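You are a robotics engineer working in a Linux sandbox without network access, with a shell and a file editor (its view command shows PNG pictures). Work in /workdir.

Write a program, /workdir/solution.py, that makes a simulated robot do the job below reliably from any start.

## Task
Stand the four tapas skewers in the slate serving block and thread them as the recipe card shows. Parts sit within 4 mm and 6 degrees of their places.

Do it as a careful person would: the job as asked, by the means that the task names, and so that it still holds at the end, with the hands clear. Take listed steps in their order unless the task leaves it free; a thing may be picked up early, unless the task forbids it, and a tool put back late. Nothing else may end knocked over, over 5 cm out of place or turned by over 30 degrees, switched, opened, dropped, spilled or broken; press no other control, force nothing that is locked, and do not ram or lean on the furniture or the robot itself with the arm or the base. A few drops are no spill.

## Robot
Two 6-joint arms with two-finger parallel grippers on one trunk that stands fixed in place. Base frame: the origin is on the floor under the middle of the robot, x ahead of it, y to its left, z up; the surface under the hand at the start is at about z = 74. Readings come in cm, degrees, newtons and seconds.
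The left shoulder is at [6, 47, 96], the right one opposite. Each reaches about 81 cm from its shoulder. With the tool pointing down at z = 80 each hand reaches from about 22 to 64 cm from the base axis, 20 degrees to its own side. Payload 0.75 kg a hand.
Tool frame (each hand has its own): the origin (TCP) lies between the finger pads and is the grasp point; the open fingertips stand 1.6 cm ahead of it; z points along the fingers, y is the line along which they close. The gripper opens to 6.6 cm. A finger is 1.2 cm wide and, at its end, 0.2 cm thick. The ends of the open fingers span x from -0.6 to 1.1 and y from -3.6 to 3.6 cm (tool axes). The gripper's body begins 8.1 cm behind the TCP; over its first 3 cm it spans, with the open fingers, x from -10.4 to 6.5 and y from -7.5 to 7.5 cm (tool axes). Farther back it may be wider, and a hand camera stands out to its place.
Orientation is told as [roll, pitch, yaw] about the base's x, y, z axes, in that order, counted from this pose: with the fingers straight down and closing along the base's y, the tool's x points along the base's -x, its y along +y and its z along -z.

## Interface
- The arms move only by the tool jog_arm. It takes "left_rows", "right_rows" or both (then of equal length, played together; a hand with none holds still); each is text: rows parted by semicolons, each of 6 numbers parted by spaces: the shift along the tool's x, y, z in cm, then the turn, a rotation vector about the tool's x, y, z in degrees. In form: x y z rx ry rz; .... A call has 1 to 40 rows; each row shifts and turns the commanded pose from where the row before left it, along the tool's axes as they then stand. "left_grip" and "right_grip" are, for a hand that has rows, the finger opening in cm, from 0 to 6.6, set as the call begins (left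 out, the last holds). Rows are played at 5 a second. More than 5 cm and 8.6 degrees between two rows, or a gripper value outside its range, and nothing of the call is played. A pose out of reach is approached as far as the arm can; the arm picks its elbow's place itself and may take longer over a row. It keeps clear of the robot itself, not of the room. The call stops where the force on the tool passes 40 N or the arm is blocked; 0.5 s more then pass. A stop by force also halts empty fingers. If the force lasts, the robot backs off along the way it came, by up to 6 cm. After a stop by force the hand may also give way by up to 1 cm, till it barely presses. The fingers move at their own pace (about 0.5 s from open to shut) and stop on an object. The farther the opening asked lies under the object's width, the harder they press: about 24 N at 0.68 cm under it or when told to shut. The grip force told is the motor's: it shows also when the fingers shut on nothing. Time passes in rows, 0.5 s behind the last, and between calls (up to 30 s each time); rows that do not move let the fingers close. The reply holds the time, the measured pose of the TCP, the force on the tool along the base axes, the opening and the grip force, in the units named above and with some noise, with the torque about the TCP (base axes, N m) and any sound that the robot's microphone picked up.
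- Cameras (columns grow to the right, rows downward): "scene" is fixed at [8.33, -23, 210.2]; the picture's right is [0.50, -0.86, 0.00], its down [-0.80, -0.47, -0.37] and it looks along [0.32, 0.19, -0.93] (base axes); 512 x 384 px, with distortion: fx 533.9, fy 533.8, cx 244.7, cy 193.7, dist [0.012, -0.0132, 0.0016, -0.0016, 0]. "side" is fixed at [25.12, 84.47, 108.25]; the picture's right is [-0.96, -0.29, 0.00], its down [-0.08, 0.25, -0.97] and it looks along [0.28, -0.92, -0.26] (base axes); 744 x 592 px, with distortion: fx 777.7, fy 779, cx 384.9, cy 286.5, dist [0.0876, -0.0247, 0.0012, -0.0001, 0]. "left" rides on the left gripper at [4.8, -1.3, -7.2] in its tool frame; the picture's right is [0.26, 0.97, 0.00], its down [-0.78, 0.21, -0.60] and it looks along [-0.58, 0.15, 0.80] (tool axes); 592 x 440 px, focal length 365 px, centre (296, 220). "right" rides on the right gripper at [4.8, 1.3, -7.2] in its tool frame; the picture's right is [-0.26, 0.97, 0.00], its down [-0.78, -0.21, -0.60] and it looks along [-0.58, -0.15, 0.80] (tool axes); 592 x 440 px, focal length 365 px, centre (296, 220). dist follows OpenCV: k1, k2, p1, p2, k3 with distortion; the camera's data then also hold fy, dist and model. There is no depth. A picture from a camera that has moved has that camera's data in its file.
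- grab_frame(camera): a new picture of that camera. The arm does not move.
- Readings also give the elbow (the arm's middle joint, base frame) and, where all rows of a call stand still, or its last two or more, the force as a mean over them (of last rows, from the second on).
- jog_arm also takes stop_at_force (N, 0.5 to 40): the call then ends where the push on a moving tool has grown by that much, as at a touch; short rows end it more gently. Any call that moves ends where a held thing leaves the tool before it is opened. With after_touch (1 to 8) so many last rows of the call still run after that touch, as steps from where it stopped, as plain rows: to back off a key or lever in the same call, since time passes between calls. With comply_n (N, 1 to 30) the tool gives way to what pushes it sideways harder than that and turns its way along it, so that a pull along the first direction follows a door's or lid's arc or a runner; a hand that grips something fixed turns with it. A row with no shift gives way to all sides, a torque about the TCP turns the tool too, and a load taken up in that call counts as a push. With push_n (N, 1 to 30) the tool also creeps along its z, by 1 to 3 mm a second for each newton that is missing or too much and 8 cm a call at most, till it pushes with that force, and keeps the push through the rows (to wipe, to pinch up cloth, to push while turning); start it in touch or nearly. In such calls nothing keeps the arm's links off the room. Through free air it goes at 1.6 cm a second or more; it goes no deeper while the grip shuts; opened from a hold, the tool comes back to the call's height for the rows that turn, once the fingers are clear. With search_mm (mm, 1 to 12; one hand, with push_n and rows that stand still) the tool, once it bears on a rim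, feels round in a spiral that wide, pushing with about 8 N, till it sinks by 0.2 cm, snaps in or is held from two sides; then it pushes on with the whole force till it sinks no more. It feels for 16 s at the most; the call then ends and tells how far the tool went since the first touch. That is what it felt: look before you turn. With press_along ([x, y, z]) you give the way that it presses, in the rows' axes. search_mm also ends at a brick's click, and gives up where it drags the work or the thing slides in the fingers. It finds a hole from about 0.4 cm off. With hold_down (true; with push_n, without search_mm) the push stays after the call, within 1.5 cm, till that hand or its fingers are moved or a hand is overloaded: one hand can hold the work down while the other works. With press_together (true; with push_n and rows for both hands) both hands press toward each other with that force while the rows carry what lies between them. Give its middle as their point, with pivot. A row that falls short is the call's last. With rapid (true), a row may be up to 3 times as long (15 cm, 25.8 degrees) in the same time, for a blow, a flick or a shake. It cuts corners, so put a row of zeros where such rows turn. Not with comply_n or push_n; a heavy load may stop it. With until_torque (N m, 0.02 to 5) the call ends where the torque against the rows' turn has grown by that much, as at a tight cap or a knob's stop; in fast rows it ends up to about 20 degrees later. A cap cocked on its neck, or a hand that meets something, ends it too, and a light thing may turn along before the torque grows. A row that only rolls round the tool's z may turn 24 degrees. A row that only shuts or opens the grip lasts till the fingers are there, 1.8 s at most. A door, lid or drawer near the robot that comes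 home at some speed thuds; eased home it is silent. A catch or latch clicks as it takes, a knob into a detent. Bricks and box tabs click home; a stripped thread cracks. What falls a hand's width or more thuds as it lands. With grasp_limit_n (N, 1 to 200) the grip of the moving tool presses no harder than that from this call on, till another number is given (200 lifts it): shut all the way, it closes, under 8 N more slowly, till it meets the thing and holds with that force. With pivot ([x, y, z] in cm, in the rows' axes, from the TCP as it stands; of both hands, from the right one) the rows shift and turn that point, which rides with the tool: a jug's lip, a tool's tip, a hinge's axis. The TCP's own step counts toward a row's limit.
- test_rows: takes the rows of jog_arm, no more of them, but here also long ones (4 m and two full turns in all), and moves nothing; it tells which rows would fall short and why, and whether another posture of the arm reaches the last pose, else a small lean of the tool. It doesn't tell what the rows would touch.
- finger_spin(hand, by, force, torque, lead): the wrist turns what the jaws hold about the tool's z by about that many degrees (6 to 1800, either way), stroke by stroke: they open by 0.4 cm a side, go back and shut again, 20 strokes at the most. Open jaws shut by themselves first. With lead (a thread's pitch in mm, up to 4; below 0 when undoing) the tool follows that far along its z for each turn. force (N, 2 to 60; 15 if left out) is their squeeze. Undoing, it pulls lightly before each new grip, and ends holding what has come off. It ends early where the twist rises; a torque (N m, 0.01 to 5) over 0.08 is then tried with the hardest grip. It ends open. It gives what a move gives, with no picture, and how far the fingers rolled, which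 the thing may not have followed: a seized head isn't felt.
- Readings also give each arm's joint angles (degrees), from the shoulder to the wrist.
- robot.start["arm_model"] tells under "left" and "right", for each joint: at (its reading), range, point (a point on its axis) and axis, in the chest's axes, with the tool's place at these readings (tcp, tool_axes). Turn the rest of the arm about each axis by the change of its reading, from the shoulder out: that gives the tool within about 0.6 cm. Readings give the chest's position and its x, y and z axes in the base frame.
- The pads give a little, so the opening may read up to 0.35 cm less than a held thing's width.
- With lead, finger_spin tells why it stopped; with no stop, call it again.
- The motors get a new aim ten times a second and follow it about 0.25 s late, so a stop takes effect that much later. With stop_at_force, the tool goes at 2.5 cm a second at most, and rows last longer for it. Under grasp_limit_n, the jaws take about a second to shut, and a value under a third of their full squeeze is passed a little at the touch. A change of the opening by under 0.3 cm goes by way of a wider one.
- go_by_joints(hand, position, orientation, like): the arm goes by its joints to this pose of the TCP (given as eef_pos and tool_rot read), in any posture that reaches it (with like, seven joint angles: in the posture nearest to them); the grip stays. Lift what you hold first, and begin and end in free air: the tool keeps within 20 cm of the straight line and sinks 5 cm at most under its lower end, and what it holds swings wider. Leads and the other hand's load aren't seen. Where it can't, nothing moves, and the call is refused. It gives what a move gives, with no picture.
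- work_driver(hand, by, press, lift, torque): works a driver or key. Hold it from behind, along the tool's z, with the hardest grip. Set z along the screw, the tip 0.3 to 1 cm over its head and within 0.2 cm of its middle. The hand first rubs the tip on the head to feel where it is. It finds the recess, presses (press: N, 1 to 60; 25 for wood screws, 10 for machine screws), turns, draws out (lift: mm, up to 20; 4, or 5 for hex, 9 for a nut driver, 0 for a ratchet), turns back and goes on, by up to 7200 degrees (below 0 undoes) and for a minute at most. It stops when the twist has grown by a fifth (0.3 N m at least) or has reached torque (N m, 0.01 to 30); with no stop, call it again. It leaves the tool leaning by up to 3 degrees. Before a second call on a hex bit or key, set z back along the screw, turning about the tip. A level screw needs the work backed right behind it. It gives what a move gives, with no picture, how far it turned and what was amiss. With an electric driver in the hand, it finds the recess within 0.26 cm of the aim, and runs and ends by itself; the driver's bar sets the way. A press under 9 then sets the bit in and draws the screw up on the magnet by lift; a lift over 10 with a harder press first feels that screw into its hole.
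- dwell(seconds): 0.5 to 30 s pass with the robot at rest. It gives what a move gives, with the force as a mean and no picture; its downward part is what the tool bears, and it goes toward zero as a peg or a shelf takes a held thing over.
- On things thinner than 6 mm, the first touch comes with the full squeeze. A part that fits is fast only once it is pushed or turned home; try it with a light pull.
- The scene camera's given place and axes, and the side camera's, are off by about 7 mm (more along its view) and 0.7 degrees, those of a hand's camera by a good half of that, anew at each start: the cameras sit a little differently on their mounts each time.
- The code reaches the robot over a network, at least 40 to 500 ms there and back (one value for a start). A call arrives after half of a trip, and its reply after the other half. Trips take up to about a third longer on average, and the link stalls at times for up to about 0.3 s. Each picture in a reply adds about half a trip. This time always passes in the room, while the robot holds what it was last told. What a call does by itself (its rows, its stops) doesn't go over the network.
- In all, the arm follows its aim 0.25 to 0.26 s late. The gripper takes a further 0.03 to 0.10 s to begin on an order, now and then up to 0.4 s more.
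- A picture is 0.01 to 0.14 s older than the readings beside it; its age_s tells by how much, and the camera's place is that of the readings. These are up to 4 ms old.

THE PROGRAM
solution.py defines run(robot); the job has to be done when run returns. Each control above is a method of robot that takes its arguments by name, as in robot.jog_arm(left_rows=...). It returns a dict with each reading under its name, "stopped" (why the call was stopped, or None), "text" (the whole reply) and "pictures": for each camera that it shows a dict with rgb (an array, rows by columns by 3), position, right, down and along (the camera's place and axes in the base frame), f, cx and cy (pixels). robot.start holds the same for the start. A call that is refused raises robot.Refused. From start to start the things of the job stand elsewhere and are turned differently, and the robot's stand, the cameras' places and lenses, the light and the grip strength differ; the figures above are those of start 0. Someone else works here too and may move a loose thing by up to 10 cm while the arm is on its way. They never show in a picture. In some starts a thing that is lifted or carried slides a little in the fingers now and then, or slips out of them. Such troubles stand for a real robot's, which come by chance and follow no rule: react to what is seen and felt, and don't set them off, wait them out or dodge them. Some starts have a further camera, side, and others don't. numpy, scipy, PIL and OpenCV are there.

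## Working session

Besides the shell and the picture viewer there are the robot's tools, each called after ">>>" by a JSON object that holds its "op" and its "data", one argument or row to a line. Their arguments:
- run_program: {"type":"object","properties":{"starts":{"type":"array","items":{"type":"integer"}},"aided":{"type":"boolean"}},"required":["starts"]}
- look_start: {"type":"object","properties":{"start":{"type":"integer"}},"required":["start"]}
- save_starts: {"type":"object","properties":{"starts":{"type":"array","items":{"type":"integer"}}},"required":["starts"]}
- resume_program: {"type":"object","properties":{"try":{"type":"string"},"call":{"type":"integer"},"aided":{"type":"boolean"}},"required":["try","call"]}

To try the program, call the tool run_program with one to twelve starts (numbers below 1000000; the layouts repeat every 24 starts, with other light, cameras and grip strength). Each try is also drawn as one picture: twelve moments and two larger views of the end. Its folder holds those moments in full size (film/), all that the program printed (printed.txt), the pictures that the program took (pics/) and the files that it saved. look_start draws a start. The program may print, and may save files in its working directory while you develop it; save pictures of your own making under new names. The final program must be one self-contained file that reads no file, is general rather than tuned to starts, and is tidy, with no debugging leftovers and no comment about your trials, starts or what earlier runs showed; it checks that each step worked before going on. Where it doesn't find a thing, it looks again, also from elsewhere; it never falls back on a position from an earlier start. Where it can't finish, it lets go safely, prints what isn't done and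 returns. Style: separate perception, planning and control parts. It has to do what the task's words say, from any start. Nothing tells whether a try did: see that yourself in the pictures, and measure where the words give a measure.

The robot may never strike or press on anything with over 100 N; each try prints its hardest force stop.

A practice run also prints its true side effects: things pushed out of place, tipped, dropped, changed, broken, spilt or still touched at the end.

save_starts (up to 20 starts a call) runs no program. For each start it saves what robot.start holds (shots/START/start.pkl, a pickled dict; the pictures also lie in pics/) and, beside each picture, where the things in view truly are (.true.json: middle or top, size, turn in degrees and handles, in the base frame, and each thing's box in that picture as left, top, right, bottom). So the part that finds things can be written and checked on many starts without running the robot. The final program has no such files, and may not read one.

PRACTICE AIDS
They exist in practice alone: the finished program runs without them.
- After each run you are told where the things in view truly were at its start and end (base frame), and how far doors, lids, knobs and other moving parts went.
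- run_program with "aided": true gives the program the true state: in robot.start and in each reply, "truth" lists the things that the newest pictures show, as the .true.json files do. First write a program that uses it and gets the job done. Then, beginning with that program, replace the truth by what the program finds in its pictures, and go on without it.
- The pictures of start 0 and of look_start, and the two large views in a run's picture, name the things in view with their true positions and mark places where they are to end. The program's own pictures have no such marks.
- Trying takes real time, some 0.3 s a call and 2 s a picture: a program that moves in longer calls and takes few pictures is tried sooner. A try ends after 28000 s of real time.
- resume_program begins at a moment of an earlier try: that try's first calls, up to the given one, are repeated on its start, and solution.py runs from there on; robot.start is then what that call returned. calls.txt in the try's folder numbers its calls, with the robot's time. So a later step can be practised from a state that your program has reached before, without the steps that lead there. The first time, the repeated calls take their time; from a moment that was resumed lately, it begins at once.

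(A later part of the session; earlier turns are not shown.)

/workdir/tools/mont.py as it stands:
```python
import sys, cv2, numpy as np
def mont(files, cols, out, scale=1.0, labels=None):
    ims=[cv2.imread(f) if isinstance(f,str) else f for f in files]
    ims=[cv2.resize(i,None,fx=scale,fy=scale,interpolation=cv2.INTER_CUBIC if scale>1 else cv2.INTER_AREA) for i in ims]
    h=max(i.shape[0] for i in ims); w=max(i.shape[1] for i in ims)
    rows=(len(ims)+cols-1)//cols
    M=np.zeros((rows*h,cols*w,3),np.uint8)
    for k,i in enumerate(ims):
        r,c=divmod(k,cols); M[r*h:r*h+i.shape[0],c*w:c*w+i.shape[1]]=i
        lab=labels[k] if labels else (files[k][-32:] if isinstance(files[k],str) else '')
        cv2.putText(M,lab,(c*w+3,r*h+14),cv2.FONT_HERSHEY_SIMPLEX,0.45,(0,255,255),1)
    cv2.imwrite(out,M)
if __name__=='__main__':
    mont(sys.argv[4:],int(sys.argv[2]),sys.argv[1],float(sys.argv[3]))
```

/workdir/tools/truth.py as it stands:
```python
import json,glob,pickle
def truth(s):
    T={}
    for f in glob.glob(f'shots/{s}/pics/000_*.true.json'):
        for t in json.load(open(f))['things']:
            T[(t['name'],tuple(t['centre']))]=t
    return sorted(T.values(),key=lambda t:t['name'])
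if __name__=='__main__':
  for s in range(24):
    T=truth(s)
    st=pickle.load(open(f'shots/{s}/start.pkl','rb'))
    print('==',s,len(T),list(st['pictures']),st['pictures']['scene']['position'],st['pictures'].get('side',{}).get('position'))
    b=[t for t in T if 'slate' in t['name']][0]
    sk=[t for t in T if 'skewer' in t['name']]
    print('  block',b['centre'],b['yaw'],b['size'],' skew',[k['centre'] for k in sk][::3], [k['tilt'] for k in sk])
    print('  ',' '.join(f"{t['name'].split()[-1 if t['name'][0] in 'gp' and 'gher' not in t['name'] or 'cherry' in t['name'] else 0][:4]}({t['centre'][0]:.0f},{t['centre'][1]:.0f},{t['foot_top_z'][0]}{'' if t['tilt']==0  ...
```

```bash
cd /workdir; cat src/35_calibration.py src/38_finding.py src/40_room.py src/42_looks.py
```

```text
# =============================================================================
# Perception: where the tools and their cameras truly are
# =============================================================================

class Calibration:
    """How an arm's readings relate to the true poses of its tool and its camera.

    The errors are six joint offsets, the give of four joints under the arm's weight, a shift of the
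    shoulder, and a turn and a shift of the camera on its mount.
    """

    SPREAD = np.concatenate([np.radians([0.8] * 3 + [2.5] * 3 + [0.6] * 4), [0.3] * 3,
                             np.radians([0.35] * 3), [0.25, 0.25, 0.7]])
    MOUNT = slice(13, 19)

    def __init__(self, hand, nominal_mount):
        self.hand, self.nominal_mount = hand, nominal_mount
        self.errors = np.zeros(len(self.SPREAD))
        self.wood = np.zeros(3, np.float32)

    def deflection(self, joints, errors):
        give = np.zeros(errors.shape[:-1] + (6,))
        give[..., 1:5] = errors[..., 6:10]
        return errors[..., :6] + give * gravity_load(self.hand, joints)

    def tool(self, joints, errors=None):
        errors = self.errors if errors is None else errors
        return shifted(forward(self.hand, joints + self.deflection(joints, errors)), errors[..., 10:13])

    def mount(self, errors=None):
        return self.nominal_mount @ nudge((self.errors if errors is None else errors)[..., self.MOUNT])

    def joints_for(self, tool):
        """The joint readings at which the tool truly has a pose."""
        true = backward(self.hand, shifted(tool, -self.errors[10:13]))
        return true - self.deflection(true - self.errors[:6], self.errors)

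    def span(self, tool):
        """How far the wrist is from the shoulder at a tool pose."""
        return np.linalg.norm(wrist_offset(self.hand, shifted(tool, -self.errors[10:13])), axis=-1)

    def view(self, picture, opening):
        view = View(picture)
        view.joints, view.opening = backward(self.hand, view.pose @ inverse(self.nominal_mount)), opening
        return self.situate(view)

    def situate(self, view):
        """Puts a view of this hand's camera where it truly was."""
        view.tool, view.wood = self.tool(view.joints), self.wood
        view.pose, view.screens = view.tool @ self.mount(), finger_bodies(view.tool, view.opening)
        return view


def table_tone(views):
    """The tone of the table's wood in one camera's views."""
    spots = np.stack(np.meshgrid(np.arange(24.0, 70.0), np.arange(-45.0, 45.0), [TABLE]), -1).reshape(-1, 3)
    return commonest(np.concatenate([tones(view.sample(view.project(spots[view.shows(spots, margin=0.8)])))
                                     for view in views]))


def sight_fingers(calibration, views):
    """Finds the fingers' outline, which stays put while the table moves behind it, and fits the mount to it."""
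    view = views[0]
    steady = np.percentile([other.rgb[..., 0] for other in views], 75, axis=0).astype(np.float32)
    stretches = [(np.linspace(start, end, count), np.tile(np.subtract(end, start), (count, 1)),
                  np.tile(outward, (count, 1))) for start, end, outward, count in FINGER_OUTLINE]
    points, tangents, outward = (np.concatenate(column) for column in zip(*stretches))
    fingers = finger_frames(view.opening)
    points = np.concatenate([carry(finger, points) for finger in fingers])
    tangents, outward = (np.concatenate([ways @ axes(finger) for finger in fingers]) for ways in (tangents, outward))
    errors, sighting = np.zeros(6), None
    for reach in (45, 25, 10, 5, 3):
        seen_from = inverse(calibration.nominal_mount @ nudge(errors))
        local = carry(seen_from, points)
        across = np.cross(tangents @ axes(seen_from).T, local)
        normals = unit(across[:, :2] * np.sign(np.sum(across * (outward @ axes(seen_from).T), 1))[:, None])
        offsets = np.arange(-reach - 2.0, reach + 2.1, 0.25)
        pixels = view.pixels(local)[:, None] + offsets[:, None] * normals[:, None]
        profile = view.sample(pixels, steady)
        rise = (profile[:, 8:] - profile[:, :-8]) * (profile[:, :-8] < 0.6 * np.median(steady[:120]))
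        rise = cv2.GaussianBlur(rise * view.within(pixels[:, 4:-4]), (9, 1), 2.0)
        found = pixels[np.arange(len(points)), rise.argmax(1) + 4]
        sighting = Sighting(points, found, normals, 1.0 * (rise.max(1) > 12.0))
        errors, _ = settle(lambda trial: misses(view, inverse(calibration.nominal_mount @ nudge(trial)), sighting),
                           errors, Calibration.SPREAD[Calibration.MOUNT], 0.2 * sighting.weights, max(0.5, reach / 6), 6)
    calibration.errors[Calibration.MOUNT] = errors
    return sighting


def flat_nudge(values):
    """The frame for a shift along the table and a turn about the vertical."""
    return frame(values * [1.0, 1.0, 0.0], about(2, values[..., 2]))


def adjust(calibrations, block, views, fingers, sightings, softness):
    """Fits the arms' errors and the block's pose to the sightings of the block and of the fingers."""
    count, origin = len(Calibration.SPREAD), block.pose

    def residuals(trial):
        pose, rows = origin @ flat_nudge(trial[:, :3]), []
        for number, hand in enumerate(HANDS):
            errors = trial[:, 3 + number * count:][:, :count]
            mount = calibrations[hand].mount(errors)
            rows.append(misses(views[hand][0], inverse(mount), fingers[hand]))
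            for view, sighting in sightings[hand]:
                camera = calibrations[hand].tool(view.joints, errors) @ mount
                rows.append(misses(view, inverse(camera) @ pose, sighting))
        return np.concatenate(rows, -1)

    weights = np.concatenate([part for hand in HANDS for part in
                              [3.0 * fingers[hand].weights] + [sighting.weights for _, sighting in sightings[hand]]])
    start = np.concatenate([np.zeros(3)] + [calibrations[hand].errors for hand in HANDS])
    spread = np.concatenate([[3.0, 3.0, 0.1], Calibration.SPREAD, Calibration.SPREAD])
    values, _ = settle(residuals, start, spread, 0.1 * weights, softness, 5)
    block.pose = origin @ flat_nudge(values[:3])
    for number, hand in enumerate(HANDS):
        calibrations[hand].errors = values[3 + number * count:][:count]
        for view in views[hand]:
            calibrations[hand].situate(view)


def calibrate(calibrations, block, views):
    """Calibrates both arms on their views of the block. Returns the share of its edges that fit, by hand."""
    fingers = {}
    for hand in HANDS:
        calibrations[hand].wood = table_tone(views[hand])
        fingers[hand] = sight_fingers(calibrations[hand], views[hand])
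        for view in views[hand]:
            calibrations[hand].situate(view)
    for search, reach in ((70, 12), (30, 8), (0, 6), (0, 3), (0, 2)):
        sightings = {hand: [] for hand in HANDS}
        for hand, view in ((hand, view) for hand in HANDS for view in views[hand]):
            lines = outline(block.shape, block.pose, view, count=150)
            if len(lines.points) > 30:
                shift = best_shift(view, block, lines, search) if search else (0.0, 0.0)
                sightings[hand].append((view, sight_edges(view, lines, reach, shift)))
        adjust(calibrations, block, views, fingers, sightings, reach / 4)
    return {hand: np.median([agreement(block, view) for view in views[hand]]) for hand in HANDS}


# =============================================================================
# Perception: finding things on the table
# =============================================================================

CELL = 0.5
GRID = np.stack(np.meshgrid(np.arange(16.0, 92.0, CELL), np.arange(-76.0, 70.0, CELL), [0.0], indexing="ij"), -1)[:, :, 0]


def mosaic(views, heights, names, bodies=()):
    """Maps of the table, at given heights: the mean likeness to each colour over the views that show a cell."""
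    points = (GRID + np.multiply.outer(heights, UP)).reshape(-1, 3)
    total, maps = np.zeros(len(points)), np.zeros((len(names), len(points)))
    for view in views:
        seen = view.shows(points, bodies, 0.3)
        sight = place(view.pose) - points[seen]
        weight = sight[:, 2] ** 2 / np.sum(sight * sight, 1)
        tone = view.tone(view.project(points[seen]))
        total[seen] += weight
        maps[:, seen] += weight * np.array([likeness(tone, name) for name in names])
    return (maps / (total + 0.1)).reshape((len(names),) + GRID.shape[:2]).astype(np.float32)


def find_slab(views, name, count=1):
    """The likeliest poses of a flat-topped thing (or of the card, by its foot), each with its merit."""
    half = SHAPES[name].half
    height, middle = half[2], np.zeros(3)
    yaws = np.radians(np.arange(0.0, 180.0, 4.0))
    if name == "card":
        height, middle, half, yaws = 0.0, np.array([2.0, 0.0, 0.0]), np.array([2.0, half[1]]), yaws / 2 - np.pi / 4
    colour = mosaic(views, TABLE + height, [name])[0]
    steps = np.arange(-50, 51) * CELL
    offsets = np.stack(np.meshgrid(steps, steps, [0.0], indexing="ij"), -1)[:, :, 0]
    merits = []
    for yaw in yaws:
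        local = offsets @ about(2, yaw) - middle
        beyond = (np.abs(local[..., :2]) - half[:2]).max(-1)
        inside, around = beyond < -0.3, (beyond > 0.3) & (beyond < 2.5) & ((name != "card") | (local[..., 0] < 0))
        merits.append(cv2.filter2D(colour, -1, np.float32(inside / inside.sum() - around / around.sum()),
                                   borderType=cv2.BORDER_CONSTANT))
    merits, found = np.array(merits), []
    for _ in range(count):
        turn_index, row, column = np.unravel_index(merits.argmax(), merits.shape)
        found.append((frame(GRID[row, column] + TABLE * UP, about(2, yaws[turn_index])), merits.max()))
        merits[:, np.linalg.norm(GRID - GRID[row, column], axis=-1) < 12.0] = -1.0
    return found


# =============================================================================
# Planning: reach, clearance and routes
# =============================================================================

LOWEST_JOINTS = np.radians([-130.0, -55.0, -70.0, -130.0, 10.0, -168.0])
HIGHEST_JOINTS = np.radians([130.0, 69.6, 78.0, 130.0, 122.0, 168.0])
LONGEST_SPAN = 60.0
AMPLE = 2.5
PALM_POINTS = np.concatenate([body.corners for body in PALM])


def excess(value, scale):
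    return (np.maximum(value, 0.0) / scale) ** 2


def strain(calibration, tools):
    """A cost for each tool pose that grows toward the limits of the arm, and is infinite beyond them."""
    joints, span = calibration.joints_for(tools), calibration.span(tools)
    _, shoulder, _, forearm, pitch, roll = np.moveaxis(np.degrees(joints), -1, 0)
    cost = (excess(span - 56.0, 3.0) + excess(shoulder - 63.0, 4.0) + excess(32.0 - pitch, 12.0)
            + excess(pitch - 108.0, 10.0) + (forearm / 70.0) ** 2 + (roll / 170.0) ** 2)
    within = np.all((joints > LOWEST_JOINTS) & (joints < HIGHEST_JOINTS), -1) & (span < LONGEST_SPAN)
    return np.where(within, cost, np.inf)


def hand_distance(points, opening):
    """The distance of points, given in the tool's frame, from the hand."""
    folded = points.copy()
    folded[:, 1] = np.abs(folded[:, 1]) - opening / 2
    return np.min([body.distance(folded) for body in FINGER_BODIES] + [body.distance(points) - 0.2 for body in PALM], 0)


class Room:
    """What a hand has to keep clear of."""

    def __init__(self, things):
        self.skin = np.concatenate([carry(thing.pose, thing.shape.skin) for thing in things])
        self.tree = KDTree(self.skin)
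        self.slabs = [(thing.shape.parts[0], inverse(thing.pose)) for thing in things
                      if thing.name in ("block", "rack", "board", "card")] + [(PEDESTAL, np.eye(4))]

    def above_slabs(self, points):
        return np.min([points[..., 2] - TABLE] + [body.distance(carry(back, points.reshape(-1, 3))).reshape(
            points.shape[:-1]) for body, back in self.slabs], 0)

    def clearance(self, hand, tools, opening, load=None):
        """The gap, up to an ample one, that each tool pose leaves; the load is a thing posed in the tool's frame."""
        fingers = np.concatenate([carry(finger, FINGER) for finger in finger_frames(opening)])
        tips = np.where(fingers[:, 2] > 0.0, 4.0, 1.0)
        gaps = np.minimum((self.above_slabs(carry(tools, fingers)) * tips).min(1),
                          self.above_slabs(carry(tools, PALM_POINTS)).min(1) - 0.2)
        for first in range(0, len(tools), 100):
            batch = slice(first, first + 100)
            gaps[batch] = np.minimum(gaps[batch], self.skin_gaps(hand, tools[batch], opening))
        if load is not None:
            beads = carry(tools @ load.pose, load.shape.beads[:, :3])
            near = self.tree.query(beads, distance_upper_bound=6.0)[0]
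            gaps = np.minimum(gaps, (np.minimum(near, self.above_slabs(beads)) - load.shape.beads[:, 3]).min(1))
        return np.minimum(gaps, AMPLE)

    def skin_gaps(self, hand, tools, opening):
        gaps = np.full(len(tools), AMPLE)
        wrists = place(tools) - HAND_LENGTH * tools[:, :3, 2]
        middles = 0.5 * (wrists + place(tools))
        skin = self.skin[np.all((self.skin > middles.min(0) - 16.0) & (self.skin < middles.max(0) + 16.0), 1)]
        which, point = np.nonzero(np.sum(skin * skin, 1) - 2 * middles @ skin.T < 16.0**2 - np.sum(middles**2, 1)[:, None])
        local = np.einsum("ni,nij->nj", skin[point] - place(tools)[which], axes(tools)[which])
        near = (local[:, 2] < 1.7 + AMPLE) & ((local[:, 2] < -7.0 + AMPLE) | (np.abs(local[:, 0]) < 2.7 + AMPLE))
        np.minimum.at(gaps, which[near], hand_distance(local[near], opening))
        tall = self.skin[self.skin[:, 2] > TABLE + 8.0][::3]
        if len(tall):
            forearms = linkage(hand, backward(hand, tools))[0] - wrists
            offsets = tall - wrists[:, None]
            along = np.clip(np.einsum("mni,mi->mn", offsets, forearms) / FOREARM**2, 0.0, 1.0)
            gaps = np.minimum(gaps, np.linalg.norm(offsets - along[..., None] * forearms[:, None], axis=2).min(1) - 4.5)
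        return gaps


def raised(hand, tool, height):
    """A tool pose lifted to a height, and drawn toward the shoulder as far as that takes."""
    tool = shifted(tool, max(0.0, height - place(tool)[2]) * UP)
    wrist = wrist_offset(hand, tool)
    beyond = np.linalg.norm(wrist[:2]) - np.sqrt((LONGEST_SPAN - 1.5) ** 2 - wrist[2] ** 2)
    return shifted(tool, -max(0.0, beyond) * unit(wrist * [1.0, 1.0, 0.0]))


def straight(calibration, start, end, step):
    """Joint readings along the straight way between two tool poses, about a step apart."""
    distance, angle = gap(start, end)
    count = int(np.ceil(max(distance, 30.0 * angle, 1e-3) / step))
    return calibration.joints_for(between(start, end, np.arange(1, count + 1) / count))


def swing(calibration, start, end, step):
    """Joint readings that change evenly between two tool poses."""
    first, last = calibration.joints_for(start), calibration.joints_for(end)
    count = int(np.ceil(max(gap(start, end)[0], 30.0 * np.abs(last - first).max(), 1e-3) / step))
    return np.linspace(first, last, count + 1)[1:]


def route(calibration, room, start, goal, opening, load=None):
    """Joint readings on a way to a goal that passes over whatever lies between; None if there is none."""
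    hand, best = calibration.hand, (np.inf, None)
    for height in (0.0, 83.0, 88.0, 93.0, 97.0, 102.0, 108.0):
        over = [raised(hand, tool, height) if place(tool)[2] < height else tool for tool in (start, goal)]
        joints = np.concatenate([straight(calibration, start, over[0], 1.0), swing(calibration, *over, 1.0),
                                 straight(calibration, over[1], goal, 1.0)])
        tools = calibration.tool(joints)
        gaps = room.clearance(hand, tools, opening, load)
        gone = np.linalg.norm(place(tools)[:, None] - [place(start), place(goal)], axis=2)
        lack = np.max(np.minimum(AMPLE - 0.3, np.min(0.8 * gaps[[0, -1]] + 0.1 * gone, 1)) - gaps)
        if np.all((joints > LOWEST_JOINTS - 0.05) & (joints < HIGHEST_JOINTS + 0.05)) and lack < best[0]:
            best = (lack, joints if gaps.min() >= min(0.0, gaps[0] - 0.1) else None)
        if best[0] <= 0.0:
            break
    return best[1]


# =============================================================================
# Planning: where to look from
# =============================================================================

def lookouts(calibration, room, random):
    """Random tool poses high over the table from which the hand's camera looks down."""
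    side = np.sign(SHOULDER[calibration.hand][1])
    joints = np.radians(random.uniform([-25, -25, -55, -45, 45, -160], [70, 55, 45, 45, 115, 160], (9000, 6)))
    tools = calibration.tool(joints * [-side, 1, 1, 1, 1, 1])
    x, y, z = place(tools).T
    tools = tools[(x > 24.0) & (side * y > -14.0) & (side * y < 62.0) & (z > 94.0) & (z < 108.0)
                  & ((tools @ calibration.mount())[:, 2, 2] < -0.62) & (tools[:, 2, 2] < -0.6)]
    tools = tools[np.isfinite(strain(calibration, tools))]
    return tools[room.clearance(calibration.hand, shifted(tools, -2.0 * UP), WIDEST) >= AMPLE]


def prospects(calibration, sample, tools, points):
    """For each tool pose and point, how well the camera would see it: 0 if not at all, else its pixels to the cm."""
    local = carry(inverse(tools @ calibration.mount()), points)
    pixels = sample.pixels(local)
    across = np.stack(np.meshgrid(*(np.arange(0.0, size, 8.0) for size in sample.size)), -1)
    rays = np.concatenate([(across - sample.centre) / sample.focal, np.ones(across.shape[:2] + (1,))], -1)
    open_view = sample.shows(carry(sample.pose, 30.0 * rays.reshape(-1, 3)), margin=0.6).reshape(rays.shape[:2])
    column, row = np.moveaxis(np.clip(pixels // 8, 0, np.array(open_view.shape[::-1]) - 1).astype(int), -1, 0)
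    return (sample.within(pixels, 15.0) & open_view[row, column]) * sample.focal[0] / np.linalg.norm(local, axis=-1)


def in_order(calibration, tools, start):
    """Tool poses ordered so that each is near the one before."""
    joints, left, ordered = calibration.joints_for(np.array(tools)), list(range(len(tools))), []
    while left:
        ordered.append(min(left, key=lambda index: np.abs((joints[index] - start) * [2, 2, 2, 1, 1, 1]).max()))
        start = joints[ordered[-1]]
        left.remove(ordered[-1])
    return [tools[index] for index in ordered]


def calibration_poses(calibration, sample, room, block, random, count=8):
    """Tool poses that show the block from postures as unlike each other as can be."""
    tools = lookouts(calibration, room, random)
    seen = prospects(calibration, sample, tools, carry(block.pose, block.shape.skin[::6]))
    merit = np.mean(np.minimum(seen, 11.0), 1)
    tools = tools[merit >= min(0.8 * merit.max(), np.sort(merit)[-5 * count])]
    joints = calibration.joints_for(tools) * [2.0, 2.0, 1.5, 1.5, 1.5, 0.8]
    chosen = [int(np.argmin(np.linalg.norm(joints - joints.mean(0), axis=1)))]
    while len(chosen) < count:
        chosen.append(int(np.linalg.norm(joints[:, None] - joints[chosen], axis=2).min(1).argmax()))
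    return list(tools[chosen])


def covering_poses(calibration, sample, room, points, wanted, random, most):
    """Tool poses that show points steeply and from near, each as often as is still wanted (which is counted down)."""
    tools = lookouts(calibration, room, random)
    eyes = place(tools @ calibration.mount())
    steep = unit(eyes[:, None] - points)[..., 2]
    worth = np.clip((prospects(calibration, sample, tools, points) - 6.0) / 4.0, 0.0, 1.0) * np.clip(steep / 0.25 - 2, 0.0, 1.0)
    chosen = []
    while len(chosen) < most:
        gains = np.minimum(worth, wanted).sum(1)
        if gains.max() < max(0.3, 0.012 * len(points)):
            break
        chosen.append(tools[gains.argmax()])
        wanted -= np.minimum(worth[gains.argmax()], wanted)
        worth[np.linalg.norm(eyes - eyes[gains.argmax()], axis=1) < 7.0] = 0.0
    return chosen
```

```bash
cd /workdir; cat src/45_grasps.py src/50_arm.py; cat dev/record.py
```

```text
# =============================================================================
# Planning: grasps, and moves of one thing from where it is to where it belongs
# =============================================================================

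BACK_OFF = 7.0
PAD_MIDDLE, FINGERTIP = 0.3, 1.66
TIGHTEST = 0.1

# A place for a thing: its pose there, how far above that the straight way in begins, how far above it
# the thing may be let go, and whether its turn about the vertical matters.
Berth = namedtuple("Berth", "pose entry highest_release squared room")
Pick = namedtuple("Pick", "cost tool grip opening")
Placing = namedtuple("Placing", "cost pose drop")
Move = namedtuple("Move", "cost hand pick berth")


def backed(tools, distance):
    return tools @ frame(np.multiply.outer(distance, -UP))


def width_between_fingers(shape, grip):
    """How wide a thing, posed in the tool's frame, is where the fingers close on it."""
    return np.ptp(carry(grip, shape.parts[0].corners)[..., 1], axis=-1)


def crowding(gaps):
    return np.where(gaps > TIGHTEST, 2.0 * excess(1.3 - gaps, 1.0), np.inf)


def hold_tools(thing, headings, leans):
    """Tool poses that have a thing between the fingertips, which stay above its underside."""
    half = thing.shape.parts[0].corners.max(0)
    ahead = (min(half[0], half[2]) - 0.2 - 0.5 * np.abs(np.sin(leans))) / np.cos(leans)
    grasp = np.stack([np.full(len(leans), PAD_MIDDLE), np.zeros(len(leans)), FINGERTIP - np.clip(ahead, 0.35, 0.8)], -1)
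    return frame(place(thing.pose), leaning(headings, leans)) @ frame(-grasp)


def picks(calibration, room, thing):
    """The best way to pick a thing up for each way that it can sit in the hand."""
    leans = np.radians(np.arange(-55.0, 56.0, 5.0))
    askew, own = np.zeros(36), np.radians(np.arange(0.0, 360.0, 10.0))
    if thing.name == "manchego" or tilt_of(thing.pose) > np.radians(15):
        askew = np.tile(np.radians([0.0, -8.0, 8.0, -16.0, 16.0, -25.0, 25.0]), 4)
        own = heading_of(thing.pose[:3, 2 if tilt_of(thing.pose) > np.radians(15) else 0])
        own = own + np.repeat(np.arange(4) * np.pi / 2, 7)
    askew, own, leans = np.tile(askew, len(leans)), np.tile(own, len(leans)), np.repeat(leans, len(own))
    tools = hold_tools(thing, own + askew, leans)
    grips = inverse(hold_tools(thing, own, leans)) @ thing.pose
    opening = 1.7 + 2 * thing.shape.parts[0].corners.max()
    cost = (strain(calibration, tools) + (leans / 0.7) ** 2 + (askew / 0.2) ** 2
            + 0.2 * strain(calibration, backed(tools, BACK_OFF)) + 0.2 * strain(calibration, shifted(tools, 3.0 * UP)))
    worst = np.zeros(len(cost))
    for distance in (0.0, BACK_OFF / 3, 2 * BACK_OFF / 3, BACK_OFF):
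        left = np.isfinite(cost + worst)
        if left.any():
            worst[left] = np.maximum(worst[left], crowding(room.clearance(
                calibration.hand, backed(tools[left], distance), opening)))
    cost, best = cost + worst, {}
    for index in np.argsort(cost)[:np.isfinite(cost).sum()]:
        best.setdefault(tuple(np.round(grips[index, :3, 2] * 15.0) + 0.0), index)
    return [Pick(cost[index], tools[index], grips[index], opening) for index in best.values()]


def placings(calibration, name, grips, berth):
    """The best way to bring a thing into a berth, or None, for each way that it sits in the hand."""
    hand, turns = calibration.hand, np.radians(np.arange(0.0, 360.0, 90.0 if berth.squared else 10.0))
    poses = frame(place(berth.pose), about(2, turns) @ axes(berth.pose))
    if name != "skewer" and tilt_of(berth.pose) < 0.1:
        poses = np.concatenate([poses, poses @ frame(rotation=about(0, np.pi))])
    owner, poses = np.repeat(np.arange(len(grips)), len(poses)), np.tile(poses, (len(grips), 1, 1))
    tools = poses @ inverse(np.array(grips))[owner]
    sensible = (tools[:, 2, 2] < -np.cos(np.radians(68))) & (np.abs(tools[:, 2, 1]) < 0.35)
    owner, poses, tools = owner[sensible], poses[sensible], tools[sensible]
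    opening = 0.9 + 2 * SHAPES[name].parts[0].corners.max()
    worst, cost, drops = np.zeros(len(tools)), np.full(len(tools), np.inf), np.zeros(len(tools))
    for height in np.linspace(berth.entry, 0.0, int(berth.entry / 1.1) + 2):
        here = np.where(np.isfinite(worst), strain(calibration, shifted(tools, height * UP)), np.inf)
        left = np.isfinite(here)
        if left.any():
            here[left] += crowding(berth.room.clearance(hand, shifted(tools[left], height * UP), opening))
        worst = np.maximum(worst, here)
        if height <= berth.highest_release:
            better = worst + 1.2 * height + 1.5 * (height > 0.0) < cost
            cost[better], drops[better] = (worst + 1.2 * height + 1.5 * (height > 0.0))[better], height
    cost += (np.arccos(np.minimum(-tools[:, 2, 2], 1.0)) / 0.7) ** 2
    best = [None] * len(grips)
    for index in np.argsort(cost)[:np.isfinite(cost).sum()]:
        if best[owner[index]] is None:
            retreat = backed(shifted(tools[index], drops[index] * UP), np.array([2.0, 4.5, BACK_OFF]))
            if np.isfinite(strain(calibration, retreat) + crowding(berth.room.clearance(hand, retreat, opening))).all():
                best[owner[index]] = Placing(cost[index], poses[index], drops[index])
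    return best


def direct_moves(calibrations, name, options, berth):
    """For each hand that can take a thing straight into a berth, the best move; options are its picks by hand."""
    moves = []
    for hand, choices in options.items():
        if choices and np.linalg.norm((place(berth.pose) - SHOULDER[hand])[:2]) < LONGEST_SPAN + HAND_LENGTH:
            ways = placings(calibrations[hand], name, [pick.grip for pick in choices], berth)
            paired = [Move(pick.cost + way.cost, hand, pick, berth) for pick, way in zip(choices, ways) if way]
            moves += [min(paired, key=cost_of)] if paired else []
    return moves


def cost_of(option):
    return option.cost


# =============================================================================
# Control: one arm
# =============================================================================

class Setback(Exception):
    """A step did not go as planned; the things have to be looked at again."""


class Arm:
    """Moves an arm to true tool poses, leading each joint by what it sags and what its friction holds back."""

    SAG = np.radians([0.0, 1.5, 0.75, 0.0, 0.1, 0.0])
    FRICTION = np.radians([0.2, 0.2, 0.5, 0.15, 0.3, 0.22])
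    LOADED_FRICTION = np.radians([0.0, 0.85, 0.05, 0.0, 0.0, 0.0])
    SLACK = np.radians(0.04)

    def __init__(self, robot, hand):
        self.robot, self.hand = robot, hand
        self.read(robot.start)
        mount = inverse(forward(hand, self.joints)) @ camera_pose(robot.start["pictures"][hand])
        self.calibration = Calibration(hand, mount)
        self.sense = np.zeros(6)
        self.surplus = np.zeros((2, 6))
        self.command = self.joints - self.lag(self.joints, self.sense)

    def read(self, reply):
        self.joints = backward(self.hand, pose_from_reading(reply[self.hand + "_eef_pos"], reply[self.hand + "_tool_rot"]))
        self.opening = min(reply[self.hand + "_grip_width"], WIDEST)
        self.squeeze = reply[self.hand + "_grip_force"]

    @property
    def tool(self):
        return self.calibration.tool(self.joints)

    def lag(self, joints, sense):
        """By how much joints rest beyond their commands, after moving in a sense from -1 to 1."""
        load = gravity_load(self.hand, joints)
        learnt = 0.5 * ((1 - sense) * self.surplus[0] + (1 + sense) * self.surplus[1])
        return self.SAG * load - (self.FRICTION + self.LOADED_FRICTION * np.abs(load)) * sense + learnt

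    def jump(self, tool):
        """Goes to a pose in free air by the robot's own way, which also ties the command to a known pose."""
        joints = self.calibration.joints_for(tool)
        asked = forward(self.hand, joints)
        self.sense, self.command = np.sign(joints - self.joints), joints
        self.read(self.robot.go_by_joints(hand=self.hand, position=place(asked).tolist(),
                                          orientation=reading_angles(asked).tolist()))

    def rows_to(self, commands):
        """The rows of jog_arm that lead through joint commands, none of them too long."""
        rows = []
        for command in commands:
            distance, angle = gap(forward(self.hand, self.command), forward(self.hand, command))
            count = int(max(distance / 4.6, angle / np.radians(7.8))) + 1
            poses = forward(self.hand, np.linspace(self.command, command, count + 1))
            steps = twist_of(inverse(poses[:-1]) @ poses[1:])
            rows += [[*step[3:], *np.degrees(step[:3])] for step in steps]
            self.command = command
        return rows

    def play(self, rows, **options):
        for first in range(0, len(rows), 40):
            text = "; ".join(" ".join(f"{value:.5f}" for value in row) for row in rows[first:first + 40])
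            reply = self.robot.jog_arm(**{self.hand + "_rows": text}, **options)
            self.read(reply)
            if reply["stopped"]:
                self.command = self.joints - self.lag(self.joints, self.sense)
                raise Setback(f"the {self.hand} arm was stopped: {reply['stopped']}")

    def follow(self, path, rest=1, free=True, **options):
        """Passes through joint readings, one a row. In free air, what is left over at the end is learnt."""
        commands, before = [], self.joints
        for joints in path:
            self.sense = np.clip(self.sense + (joints - before) / self.SLACK, -1.0, 1.0)
            commands.append(joints - self.lag(joints, self.sense))
            before = joints
        self.play(self.rows_to(commands) + [[0.0] * 6] * rest, **options)
        left_over = self.joints - path[-1]
        if np.abs(left_over).max() > np.radians(5.0):
            self.command = self.joints - self.lag(self.joints, self.sense)
            raise Setback(f"the {self.hand} arm fell short of its way")
        if free:
            share = np.array([1 - self.sense, 1 + self.sense]) / (1 + self.sense**2)
            self.surplus = np.clip(self.surplus + share * left_over, -0.015, 0.015)

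    def travel(self, path, **options):
        """Follows a finely spaced route at travelling speed, starting and ending gently."""
        count = len(path)
        rows = int(count / 3.0) + 3
        progress = np.cumsum(np.minimum(np.minimum(np.arange(1, rows + 1), np.arange(rows, 0, -1)), 3.0))
        self.follow(path[np.maximum(np.round(progress / progress[-1] * count).astype(int) - 1, 0)], **options)

    def glide(self, tool, step=1.0, **options):
        self.follow(straight(self.calibration, self.tool, tool, step), **options)

    def align(self, tool, tolerance=0.06, tries=4):
        """Corrects the pose until the fingertips are within a tolerance of where they should be."""
        for _ in range(tries):
            distance, angle = gap(backed(self.tool, -1.0), backed(tool, -1.0))
            if distance < tolerance and angle < np.radians(0.6):
                break
            self.glide(tool, 0.5, rest=2)

    def set_fingers(self, opening, rest=4, **options):
        self.play([[0.0] * 6] * rest, **{self.hand + "_grip": float(np.clip(opening, 0.0, WIDEST))}, **options)

    def look(self):
        return self.calibration.view(self.robot.grab_frame(camera=self.hand)["pictures"][self.hand], self.opening)


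# ---- development only
import pickle, time
class Recorder:
    def __init__(s, robot):
        s.robot = robot; s.Refused = robot.Refused; s.start = robot.start; s.calls = []; s.notes = []; s.truth = robot.start.get('truth')
        s.calls.append(('start', {}, s.clean(robot.start)))
    def clean(s, r):
        d = {k: v for k, v in r.items() if k != 'pictures'}
        d['pictures'] = {c: {a: b for a, b in p.items() if a != 'rgb'} for c, p in r.get('pictures', {}).items()}
        return d
    def __getattr__(s, name):
        def call(**kw):
            try: r = getattr(s.robot, name)(**kw)
            except s.Refused as e:
                s.calls.append((name, kw, str(e))); raise
            s.calls.append((name, kw, s.clean(r))); s.last = r
            if r.get('truth'): s.truth = r['truth']
            if len(s.calls) % 50 == 0: s.save()
            return r
        return call
    def note(s, *a):
        with open('notes.txt', 'a') as f: print(len(s.calls) - 1, *a, file=f)
    def save(s): pickle.dump(s.calls, open('calls.pkl', 'wb'))
np.set_printoptions(precision=2, suppress=True, linewidth=220)
SHORT={'slate serving block':'block','tapas skewer':'skewer','chorizo slice':'chorizo','manchego cube':'manchego','green olive':'olive','gherkin chunk':'gherkin','pearl onion':'onion','cherry tomato':'tomato'}
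def truethings(T):
    out=[]
    for t in T:
        if t['name'] not in SHORT: continue
        n=SHORT[t['name']]; c=np.array(t['centre'],float)
        if n=='block': c[2]-=1.7
        if n=='skewer': c[2]-=3.0
        th=Thing(n,frame(c,about(2,np.radians(t['yaw'])))); th.tilt=t['tilt']; out.append(th)
    return out
```

```bash
cd /workdir; cat dev/exp1.py; cat tools/lib.py tools/build.py
```

```text
PARK = {hand: frame((25.0, side * 42.0, 104.0), TOOL_DOWN) for hand, side in zip(HANDS, (1, -1))}
def setup(R):
    arms = {h: Arm(R, h) for h in HANDS}; cal = {h: a.calibration for h, a in arms.items()}
    for h, a in arms.items(): a.jump(PARK[h])
    scene = View(R.grab_frame(camera='scene')['pictures']['scene'])
    scene.screens = [b for h, a in arms.items() for b in arm_bodies(h, a.joints, WIDEST)]; scene.wood = table_tone([scene])
    block = Thing('block', find_slab([scene], 'block')[0][0]); card = Thing('card', find_slab([scene], 'card')[0][0])
    room = Room([block, card]); rnd = np.random.default_rng(0); views = {}
    for h, a in arms.items():
        sample = a.look(); views[h] = []
        for tool in in_order(cal[h], calibration_poses(cal[h], sample, room, block, rnd), a.joints):
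            a.travel(route(cal[h], room, a.tool, tool, WIDEST), rest=2); views[h].append(a.look()); R.note('cal', h, np.degrees(a.joints), np.degrees(a.joints - cal[h].joints_for(tool)))
        a.travel(route(cal[h], room, a.tool, PARK[h], WIDEST))
    R.note(calibrate(cal, block, views))
    T = truethings(R.start['truth']); tb = [t for t in T if t.name == 'block'][0]
    if tb.pose[:3, 0] @ block.pose[:3, 0] < 0: block.pose = block.pose @ frame(rotation=about(2, np.pi))
    off = block.pose @ inverse(tb.pose); R.note('off', twist_of(inverse(tb.pose) @ block.pose))
    for t in T: t.pose = off @ t.pose
    sk = sorted([t for t in T if t.name == 'skewer'], key=lambda t: t.pose[0, 3]); c = np.mean([place(x.pose) for x in sk], 0); c[2] = TABLE
    rack = Thing('rack', frame(c, about(2, heading_of(place(sk[-1].pose) - place(sk[0].pose)))))
    boards = [Thing('board', p) for p, m in find_slab([scene], 'board', 2)]
    return arms, cal, [block, rack, card] + boards, sk, [t for t in T if t.name in PIECES], off
def tru(R, name, near, off):
    c = [t for t in R.truth if SHORT.get(t['name']) == name]
    if not c: return None
    t = min(c, key=lambda t: np.linalg.norm(np.array(t['centre']) - near)); return (carry(off, np.array([t['centre']]))[0] - (3 * UP if name == 'skewer' else 0), t['yaw'], t['tilt'])
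def st(R, a, tag, tool):
    R.note(tag, 'err', place(a.tool) - place(tool), 'rot %.2f' % np.degrees(gap(a.tool, tool)[1]), 'w', a.opening, a.squeeze, R.last.get(a.hand + '_force'))
def do(R, arms, cal, thing, others, berth, off, target=None, force=None, lean=None, drop=None):
    room = Room(others + [thing])
    opts = {h: [p for p in picks(cal[h], room, thing) if lean is None or abs(np.degrees(np.arcsin(-p.grip[0, 2])) - lean) < 3] for h in HANDS}
    mv = direct_moves(cal, thing.name, opts, berth)
    if not mv: R.note('no move', thing.name); return False
    m = min(mv, key=cost_of); a = arms[m.hand]; p = m.pick; R.note('==', thing.name, m.hand, 'cost', m.cost, 'axis', p.grip[:3, 2])
    a.travel(route(a.calibration, room, a.tool, backed(p.tool, BACK_OFF), p.opening), **{a.hand + '_grip': p.opening}); st(R, a, 'hover', backed(p.tool, BACK_OFF))
    rel = inverse(thing.pose) @ p.tool; views = []; bodies = [b for o in others for b in o.bodies()]
    for back, search in ((3.5, 1.5), (0, .5), (None, 0)):
        views.append(a.look())
        f = fit(thing, views, leeway(1, 8 if thing.name == 'manchego' else 0, 1., .3), search, bodies); thing.pose = f.pose
        R.note(' fit', place(f.pose), '%.2f %.2f' % (f.edges, f.colour), f.doubt[3:], tru(R, thing.name, place(f.pose), off))
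        tool = backed(thing.pose @ rel, back or 0.)
        if back is not None: a.glide(tool, 1., rest=2); st(R, a, ' glide', tool)
        if not back: a.align(tool); st(R, a, ' align', tool)
    a.set_fingers(0, rest=7, **({'grasp_limit_n': force} if force else {})); st(R, a, 'closed', tool)
    def inhand():
        v = a.look(); thing.pose = v.tool @ grip
        f = fit(thing, [v], np.array([.05, .15, .05, .3, .1, .3]), .3, basis=axes(v.tool), slack=0.); g = inverse(v.tool) @ f.pose
        R.note(' held', place(g), g[:3, 2], '%.2f %.2f' % (f.edges, f.colour), f.doubt, 'w', a.opening, 'at', place(f.pose), tru(R, thing.name, place(f.pose), off)); return g
    grip = inverse(a.tool) @ thing.pose; R.note(' grip', place(grip), grip[:3, 2]); inhand()
    tool = shifted(a.tool, 3.5 * UP); a.glide(tool, .7); st(R, a, 'lift', tool); grip = inhand()
    way = placings(a.calibration, thing.name, [grip], berth)[0]; R.note(' way', way.cost, way.drop)
    goal = way.pose; at = lambda h: shifted(goal @ inverse(grip), h * UP)
    a.travel(route(a.calibration, berth.room, a.tool, shifted(at(berth.entry + 1.5), -3 * at(0)[:3, 1] * [1, 1, 0]), a.opening, Thing(thing.name, grip)), rest=2)
    views = [a.look()]; a.glide(shifted(at(berth.entry + 1), 2.5 * at(0)[:3, 1]), 1., rest=2); views.append(a.look())
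    a.glide(at(berth.entry), 1., rest=2); st(R, a, 'over', at(berth.entry)); grip = inhand(); views.append(a.look())
    for v in views: v.screens += [(b, v.tool @ grip) for b in thing.shape.parts]
    block = others[0]; f = fit(block, views, leeway(.3, .5, .3, .2), .3); R.note(' block', twist_of(inverse(block.pose) @ f.pose), '%.2f' % f.edges, f.doubt[3:])
    goal = frame(carry(f.pose @ inverse(block.pose), place(goal)[None])[0], axes(goal))
    if target is not None:
        sk = Thing('skewer', f.pose @ inverse(block.pose) @ target.pose)
        f = fit(sk, views, leeway(1.5, 0, .1, .05), .3, [b for o in others if o is not target for b in o.bodies()], reaches=(.1, .08, .06)); tip = carry(f.pose, np.array([[0, 0, SKEWER_TIP]]))[0]
        R.note(' skewer', place(f.pose) - place(sk.pose), 'tip', tip - place(goal), '%.2f' % f.edges, f.doubt, tru(R, 'skewer', place(f.pose), off))
        goal = frame([*tip[:2], goal[2, 3]], axes(goal))
    a.glide(at(berth.entry - .6), .4, rest=2); a.align(at(berth.entry - .7)); st(R, a, 'aligned', at(berth.entry - .7))
    end = (way.drop if drop is None else drop) + .1
    for h in np.linspace(berth.entry - .7, end, 4 if berth.entry - end > 4 else 3)[1:]:
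        a.glide(at(h), .4, free=False); st(R, a, 'down %.1f' % h, at(h)); inhand()
    a.set_fingers(a.opening + 1.1); st(R, a, 'open', at(end)); a.glide(backed(a.tool, BACK_OFF), 1.); v = a.look()
    thing.pose = goal; f = fit(thing, [v], leeway(3, 8, .3, .2), .4); R.note(' seated', place(f.pose) - place(goal), '%.2f' % f.edges, place(goal), tru(R, thing.name, place(goal), off))
    o = arms[[h for h in HANDS if h != a.hand][0]]
    a.travel(route(a.calibration, Room(others + [thing]), a.tool, PARK[a.hand], a.opening))
    return True
def run(robot):
    R = Recorder(robot)
    try:
        arms, cal, F, sk, P, off = setup(R); block = F[0]; done = {}; v = robot.start['left_eef_pos'][0]
        holes = sorted(BLOCK_HOLES, key=lambda x: np.linalg.norm((carry(block.pose, np.array([[x, 0, 0]]))[0] - SHOULDER['right'])[:2]))[:2][::-1]
        for k, x, force in zip(sk, holes, (None, 10)):
            others = F + [t for t in sk + P if t is not k]
            if do(R, arms, cal, k, others, Berth(block.pose @ frame((x, 0, COLLAR_IN_BLOCK)), 3.2, .3, False, Room(others)), off, force=force): done[x] = [k]
        for x, names in zip(holes, (('chorizo', 'manchego', 'olive'), ('gherkin', 'onion', 'tomato'))):
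            z = COLLAR_IN_BLOCK + COLLAR_TOP
            for name, force, drop in zip(names, (10, 10, None), (None, None, 2.) if x == holes[0] else (5., None, None)):
                if x not in done: break
                for p in [p for p in P if p.name == name and not p.tilt]:
                    others = F + [t for t in sk + P if t is not p]; h = p.shape.half[2]; rise = COLLAR_IN_BLOCK + SKEWER_TIP - z - h
                    if do(R, arms, cal, p, others, Berth(block.pose @ frame((x, 0, z + h)), rise + h + 1.2, rise - .8, name == 'manchego', Room([o for o in others if o not in done[x][1:]])), off, done[x][0], force, drop=drop):
                        z += 2 * h; done[x].append(p); break
    except Exception:
        import traceback; R.note(traceback.format_exc()); print(traceback.format_exc()[-400:])
    R.save()
import glob,sys,pickle,json,time,os
sys.path.insert(0,'/workdir/tools')
for _f in sorted(glob.glob('/workdir/src/*.py')): exec(compile(open(_f).read(),_f,'exec'))
from mont import mont
from truth import truth
np.set_printoptions(precision=2,suppress=True,linewidth=200)
def start(s): return pickle.load(open(f'/workdir/shots/{s}/start.pkl','rb'))
def oldrun(run):
    L=pickle.load(open(run+'/log.pkl','rb')); out=[]
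    files=[f for f in sorted(glob.glob(run+'/pics/*.png')) if '/000_' not in f]
    for e in L:
        if e['kind']!='pic': continue
        for c,cam in e['r']['cams'].items():
            out.append(dict(cam=c,tag=e['tag'],r=e['r'],file=files[len(out)],meta=cam))
    return out
def picture(p): return dict(p['meta'],rgb=cv2.imread(p['file'])[...,::-1])
def draw(view,things,img=None,z=1,bodies=()):
    img=cv2.resize(view.rgb[...,::-1],None,fx=z,fy=z,interpolation=cv2.INTER_CUBIC) if img is None else img
    for t in things:
        o=outline(t.shape,t.pose,view,bodies)
        for p,m in zip(o.pixels,o.outer): cv2.circle(img,tuple(((p+.5)*z-.5).round().astype(int)),1 if z>1 else 0,(255,0,255) if m else (255,255,0),-1)
    return img
def crop(view,t,r=2.6,size=200,mark=True,bodies=(),centre=None):
    c=place(t.pose) if centre is None else centre; u=view.project(c[None])[0]; k=size/(2*r*view.scale(c))
    M=np.array([[k,0,size/2-k*u[0]],[0,k,size/2-k*u[1]]]); img=cv2.warpAffine(view.rgb[...,::-1].copy(),M,(size,size),flags=cv2.INTER_CUBIC)
    if mark:
        o=outline(t.shape,t.pose,view,bodies)
        for p,m in zip(o.pixels,o.outer): cv2.circle(img,tuple((M@np.r_[p,1]).round().astype(int)),0 if size<250 else 1,(255,0,255) if m else (255,255,0),-1)
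    return img
SHORT={'slate serving block':'block','tapas skewer':'skewer','chorizo slice':'chorizo','manchego cube':'manchego','green olive':'olive','gherkin chunk':'gherkin','pearl onion':'onion','cherry tomato':'tomato'}
def truethings(T):
    out=[]
    for t in T:
        n=SHORT[t['name']]; c=np.array(t['centre'],float)
        if n=='block': c[2]-=1.7
        if n=='skewer': c[2]-=3.0
        th=Thing(n,frame(c,about(2,np.radians(t['yaw'])))); th.tilt=t['tilt']; out.append(th)
    return out
import glob,sys
def source(extra=(),upto='99'):
    fs=[f for f in sorted(glob.glob('/workdir/src/*.py')) if f.split('/')[-1][:2]<=upto]
    return ''.join(open(f).read() for f in fs+list(extra))
if __name__=='__main__':
    open('/workdir/solution.py','w').write(source(sys.argv[1:]))
```

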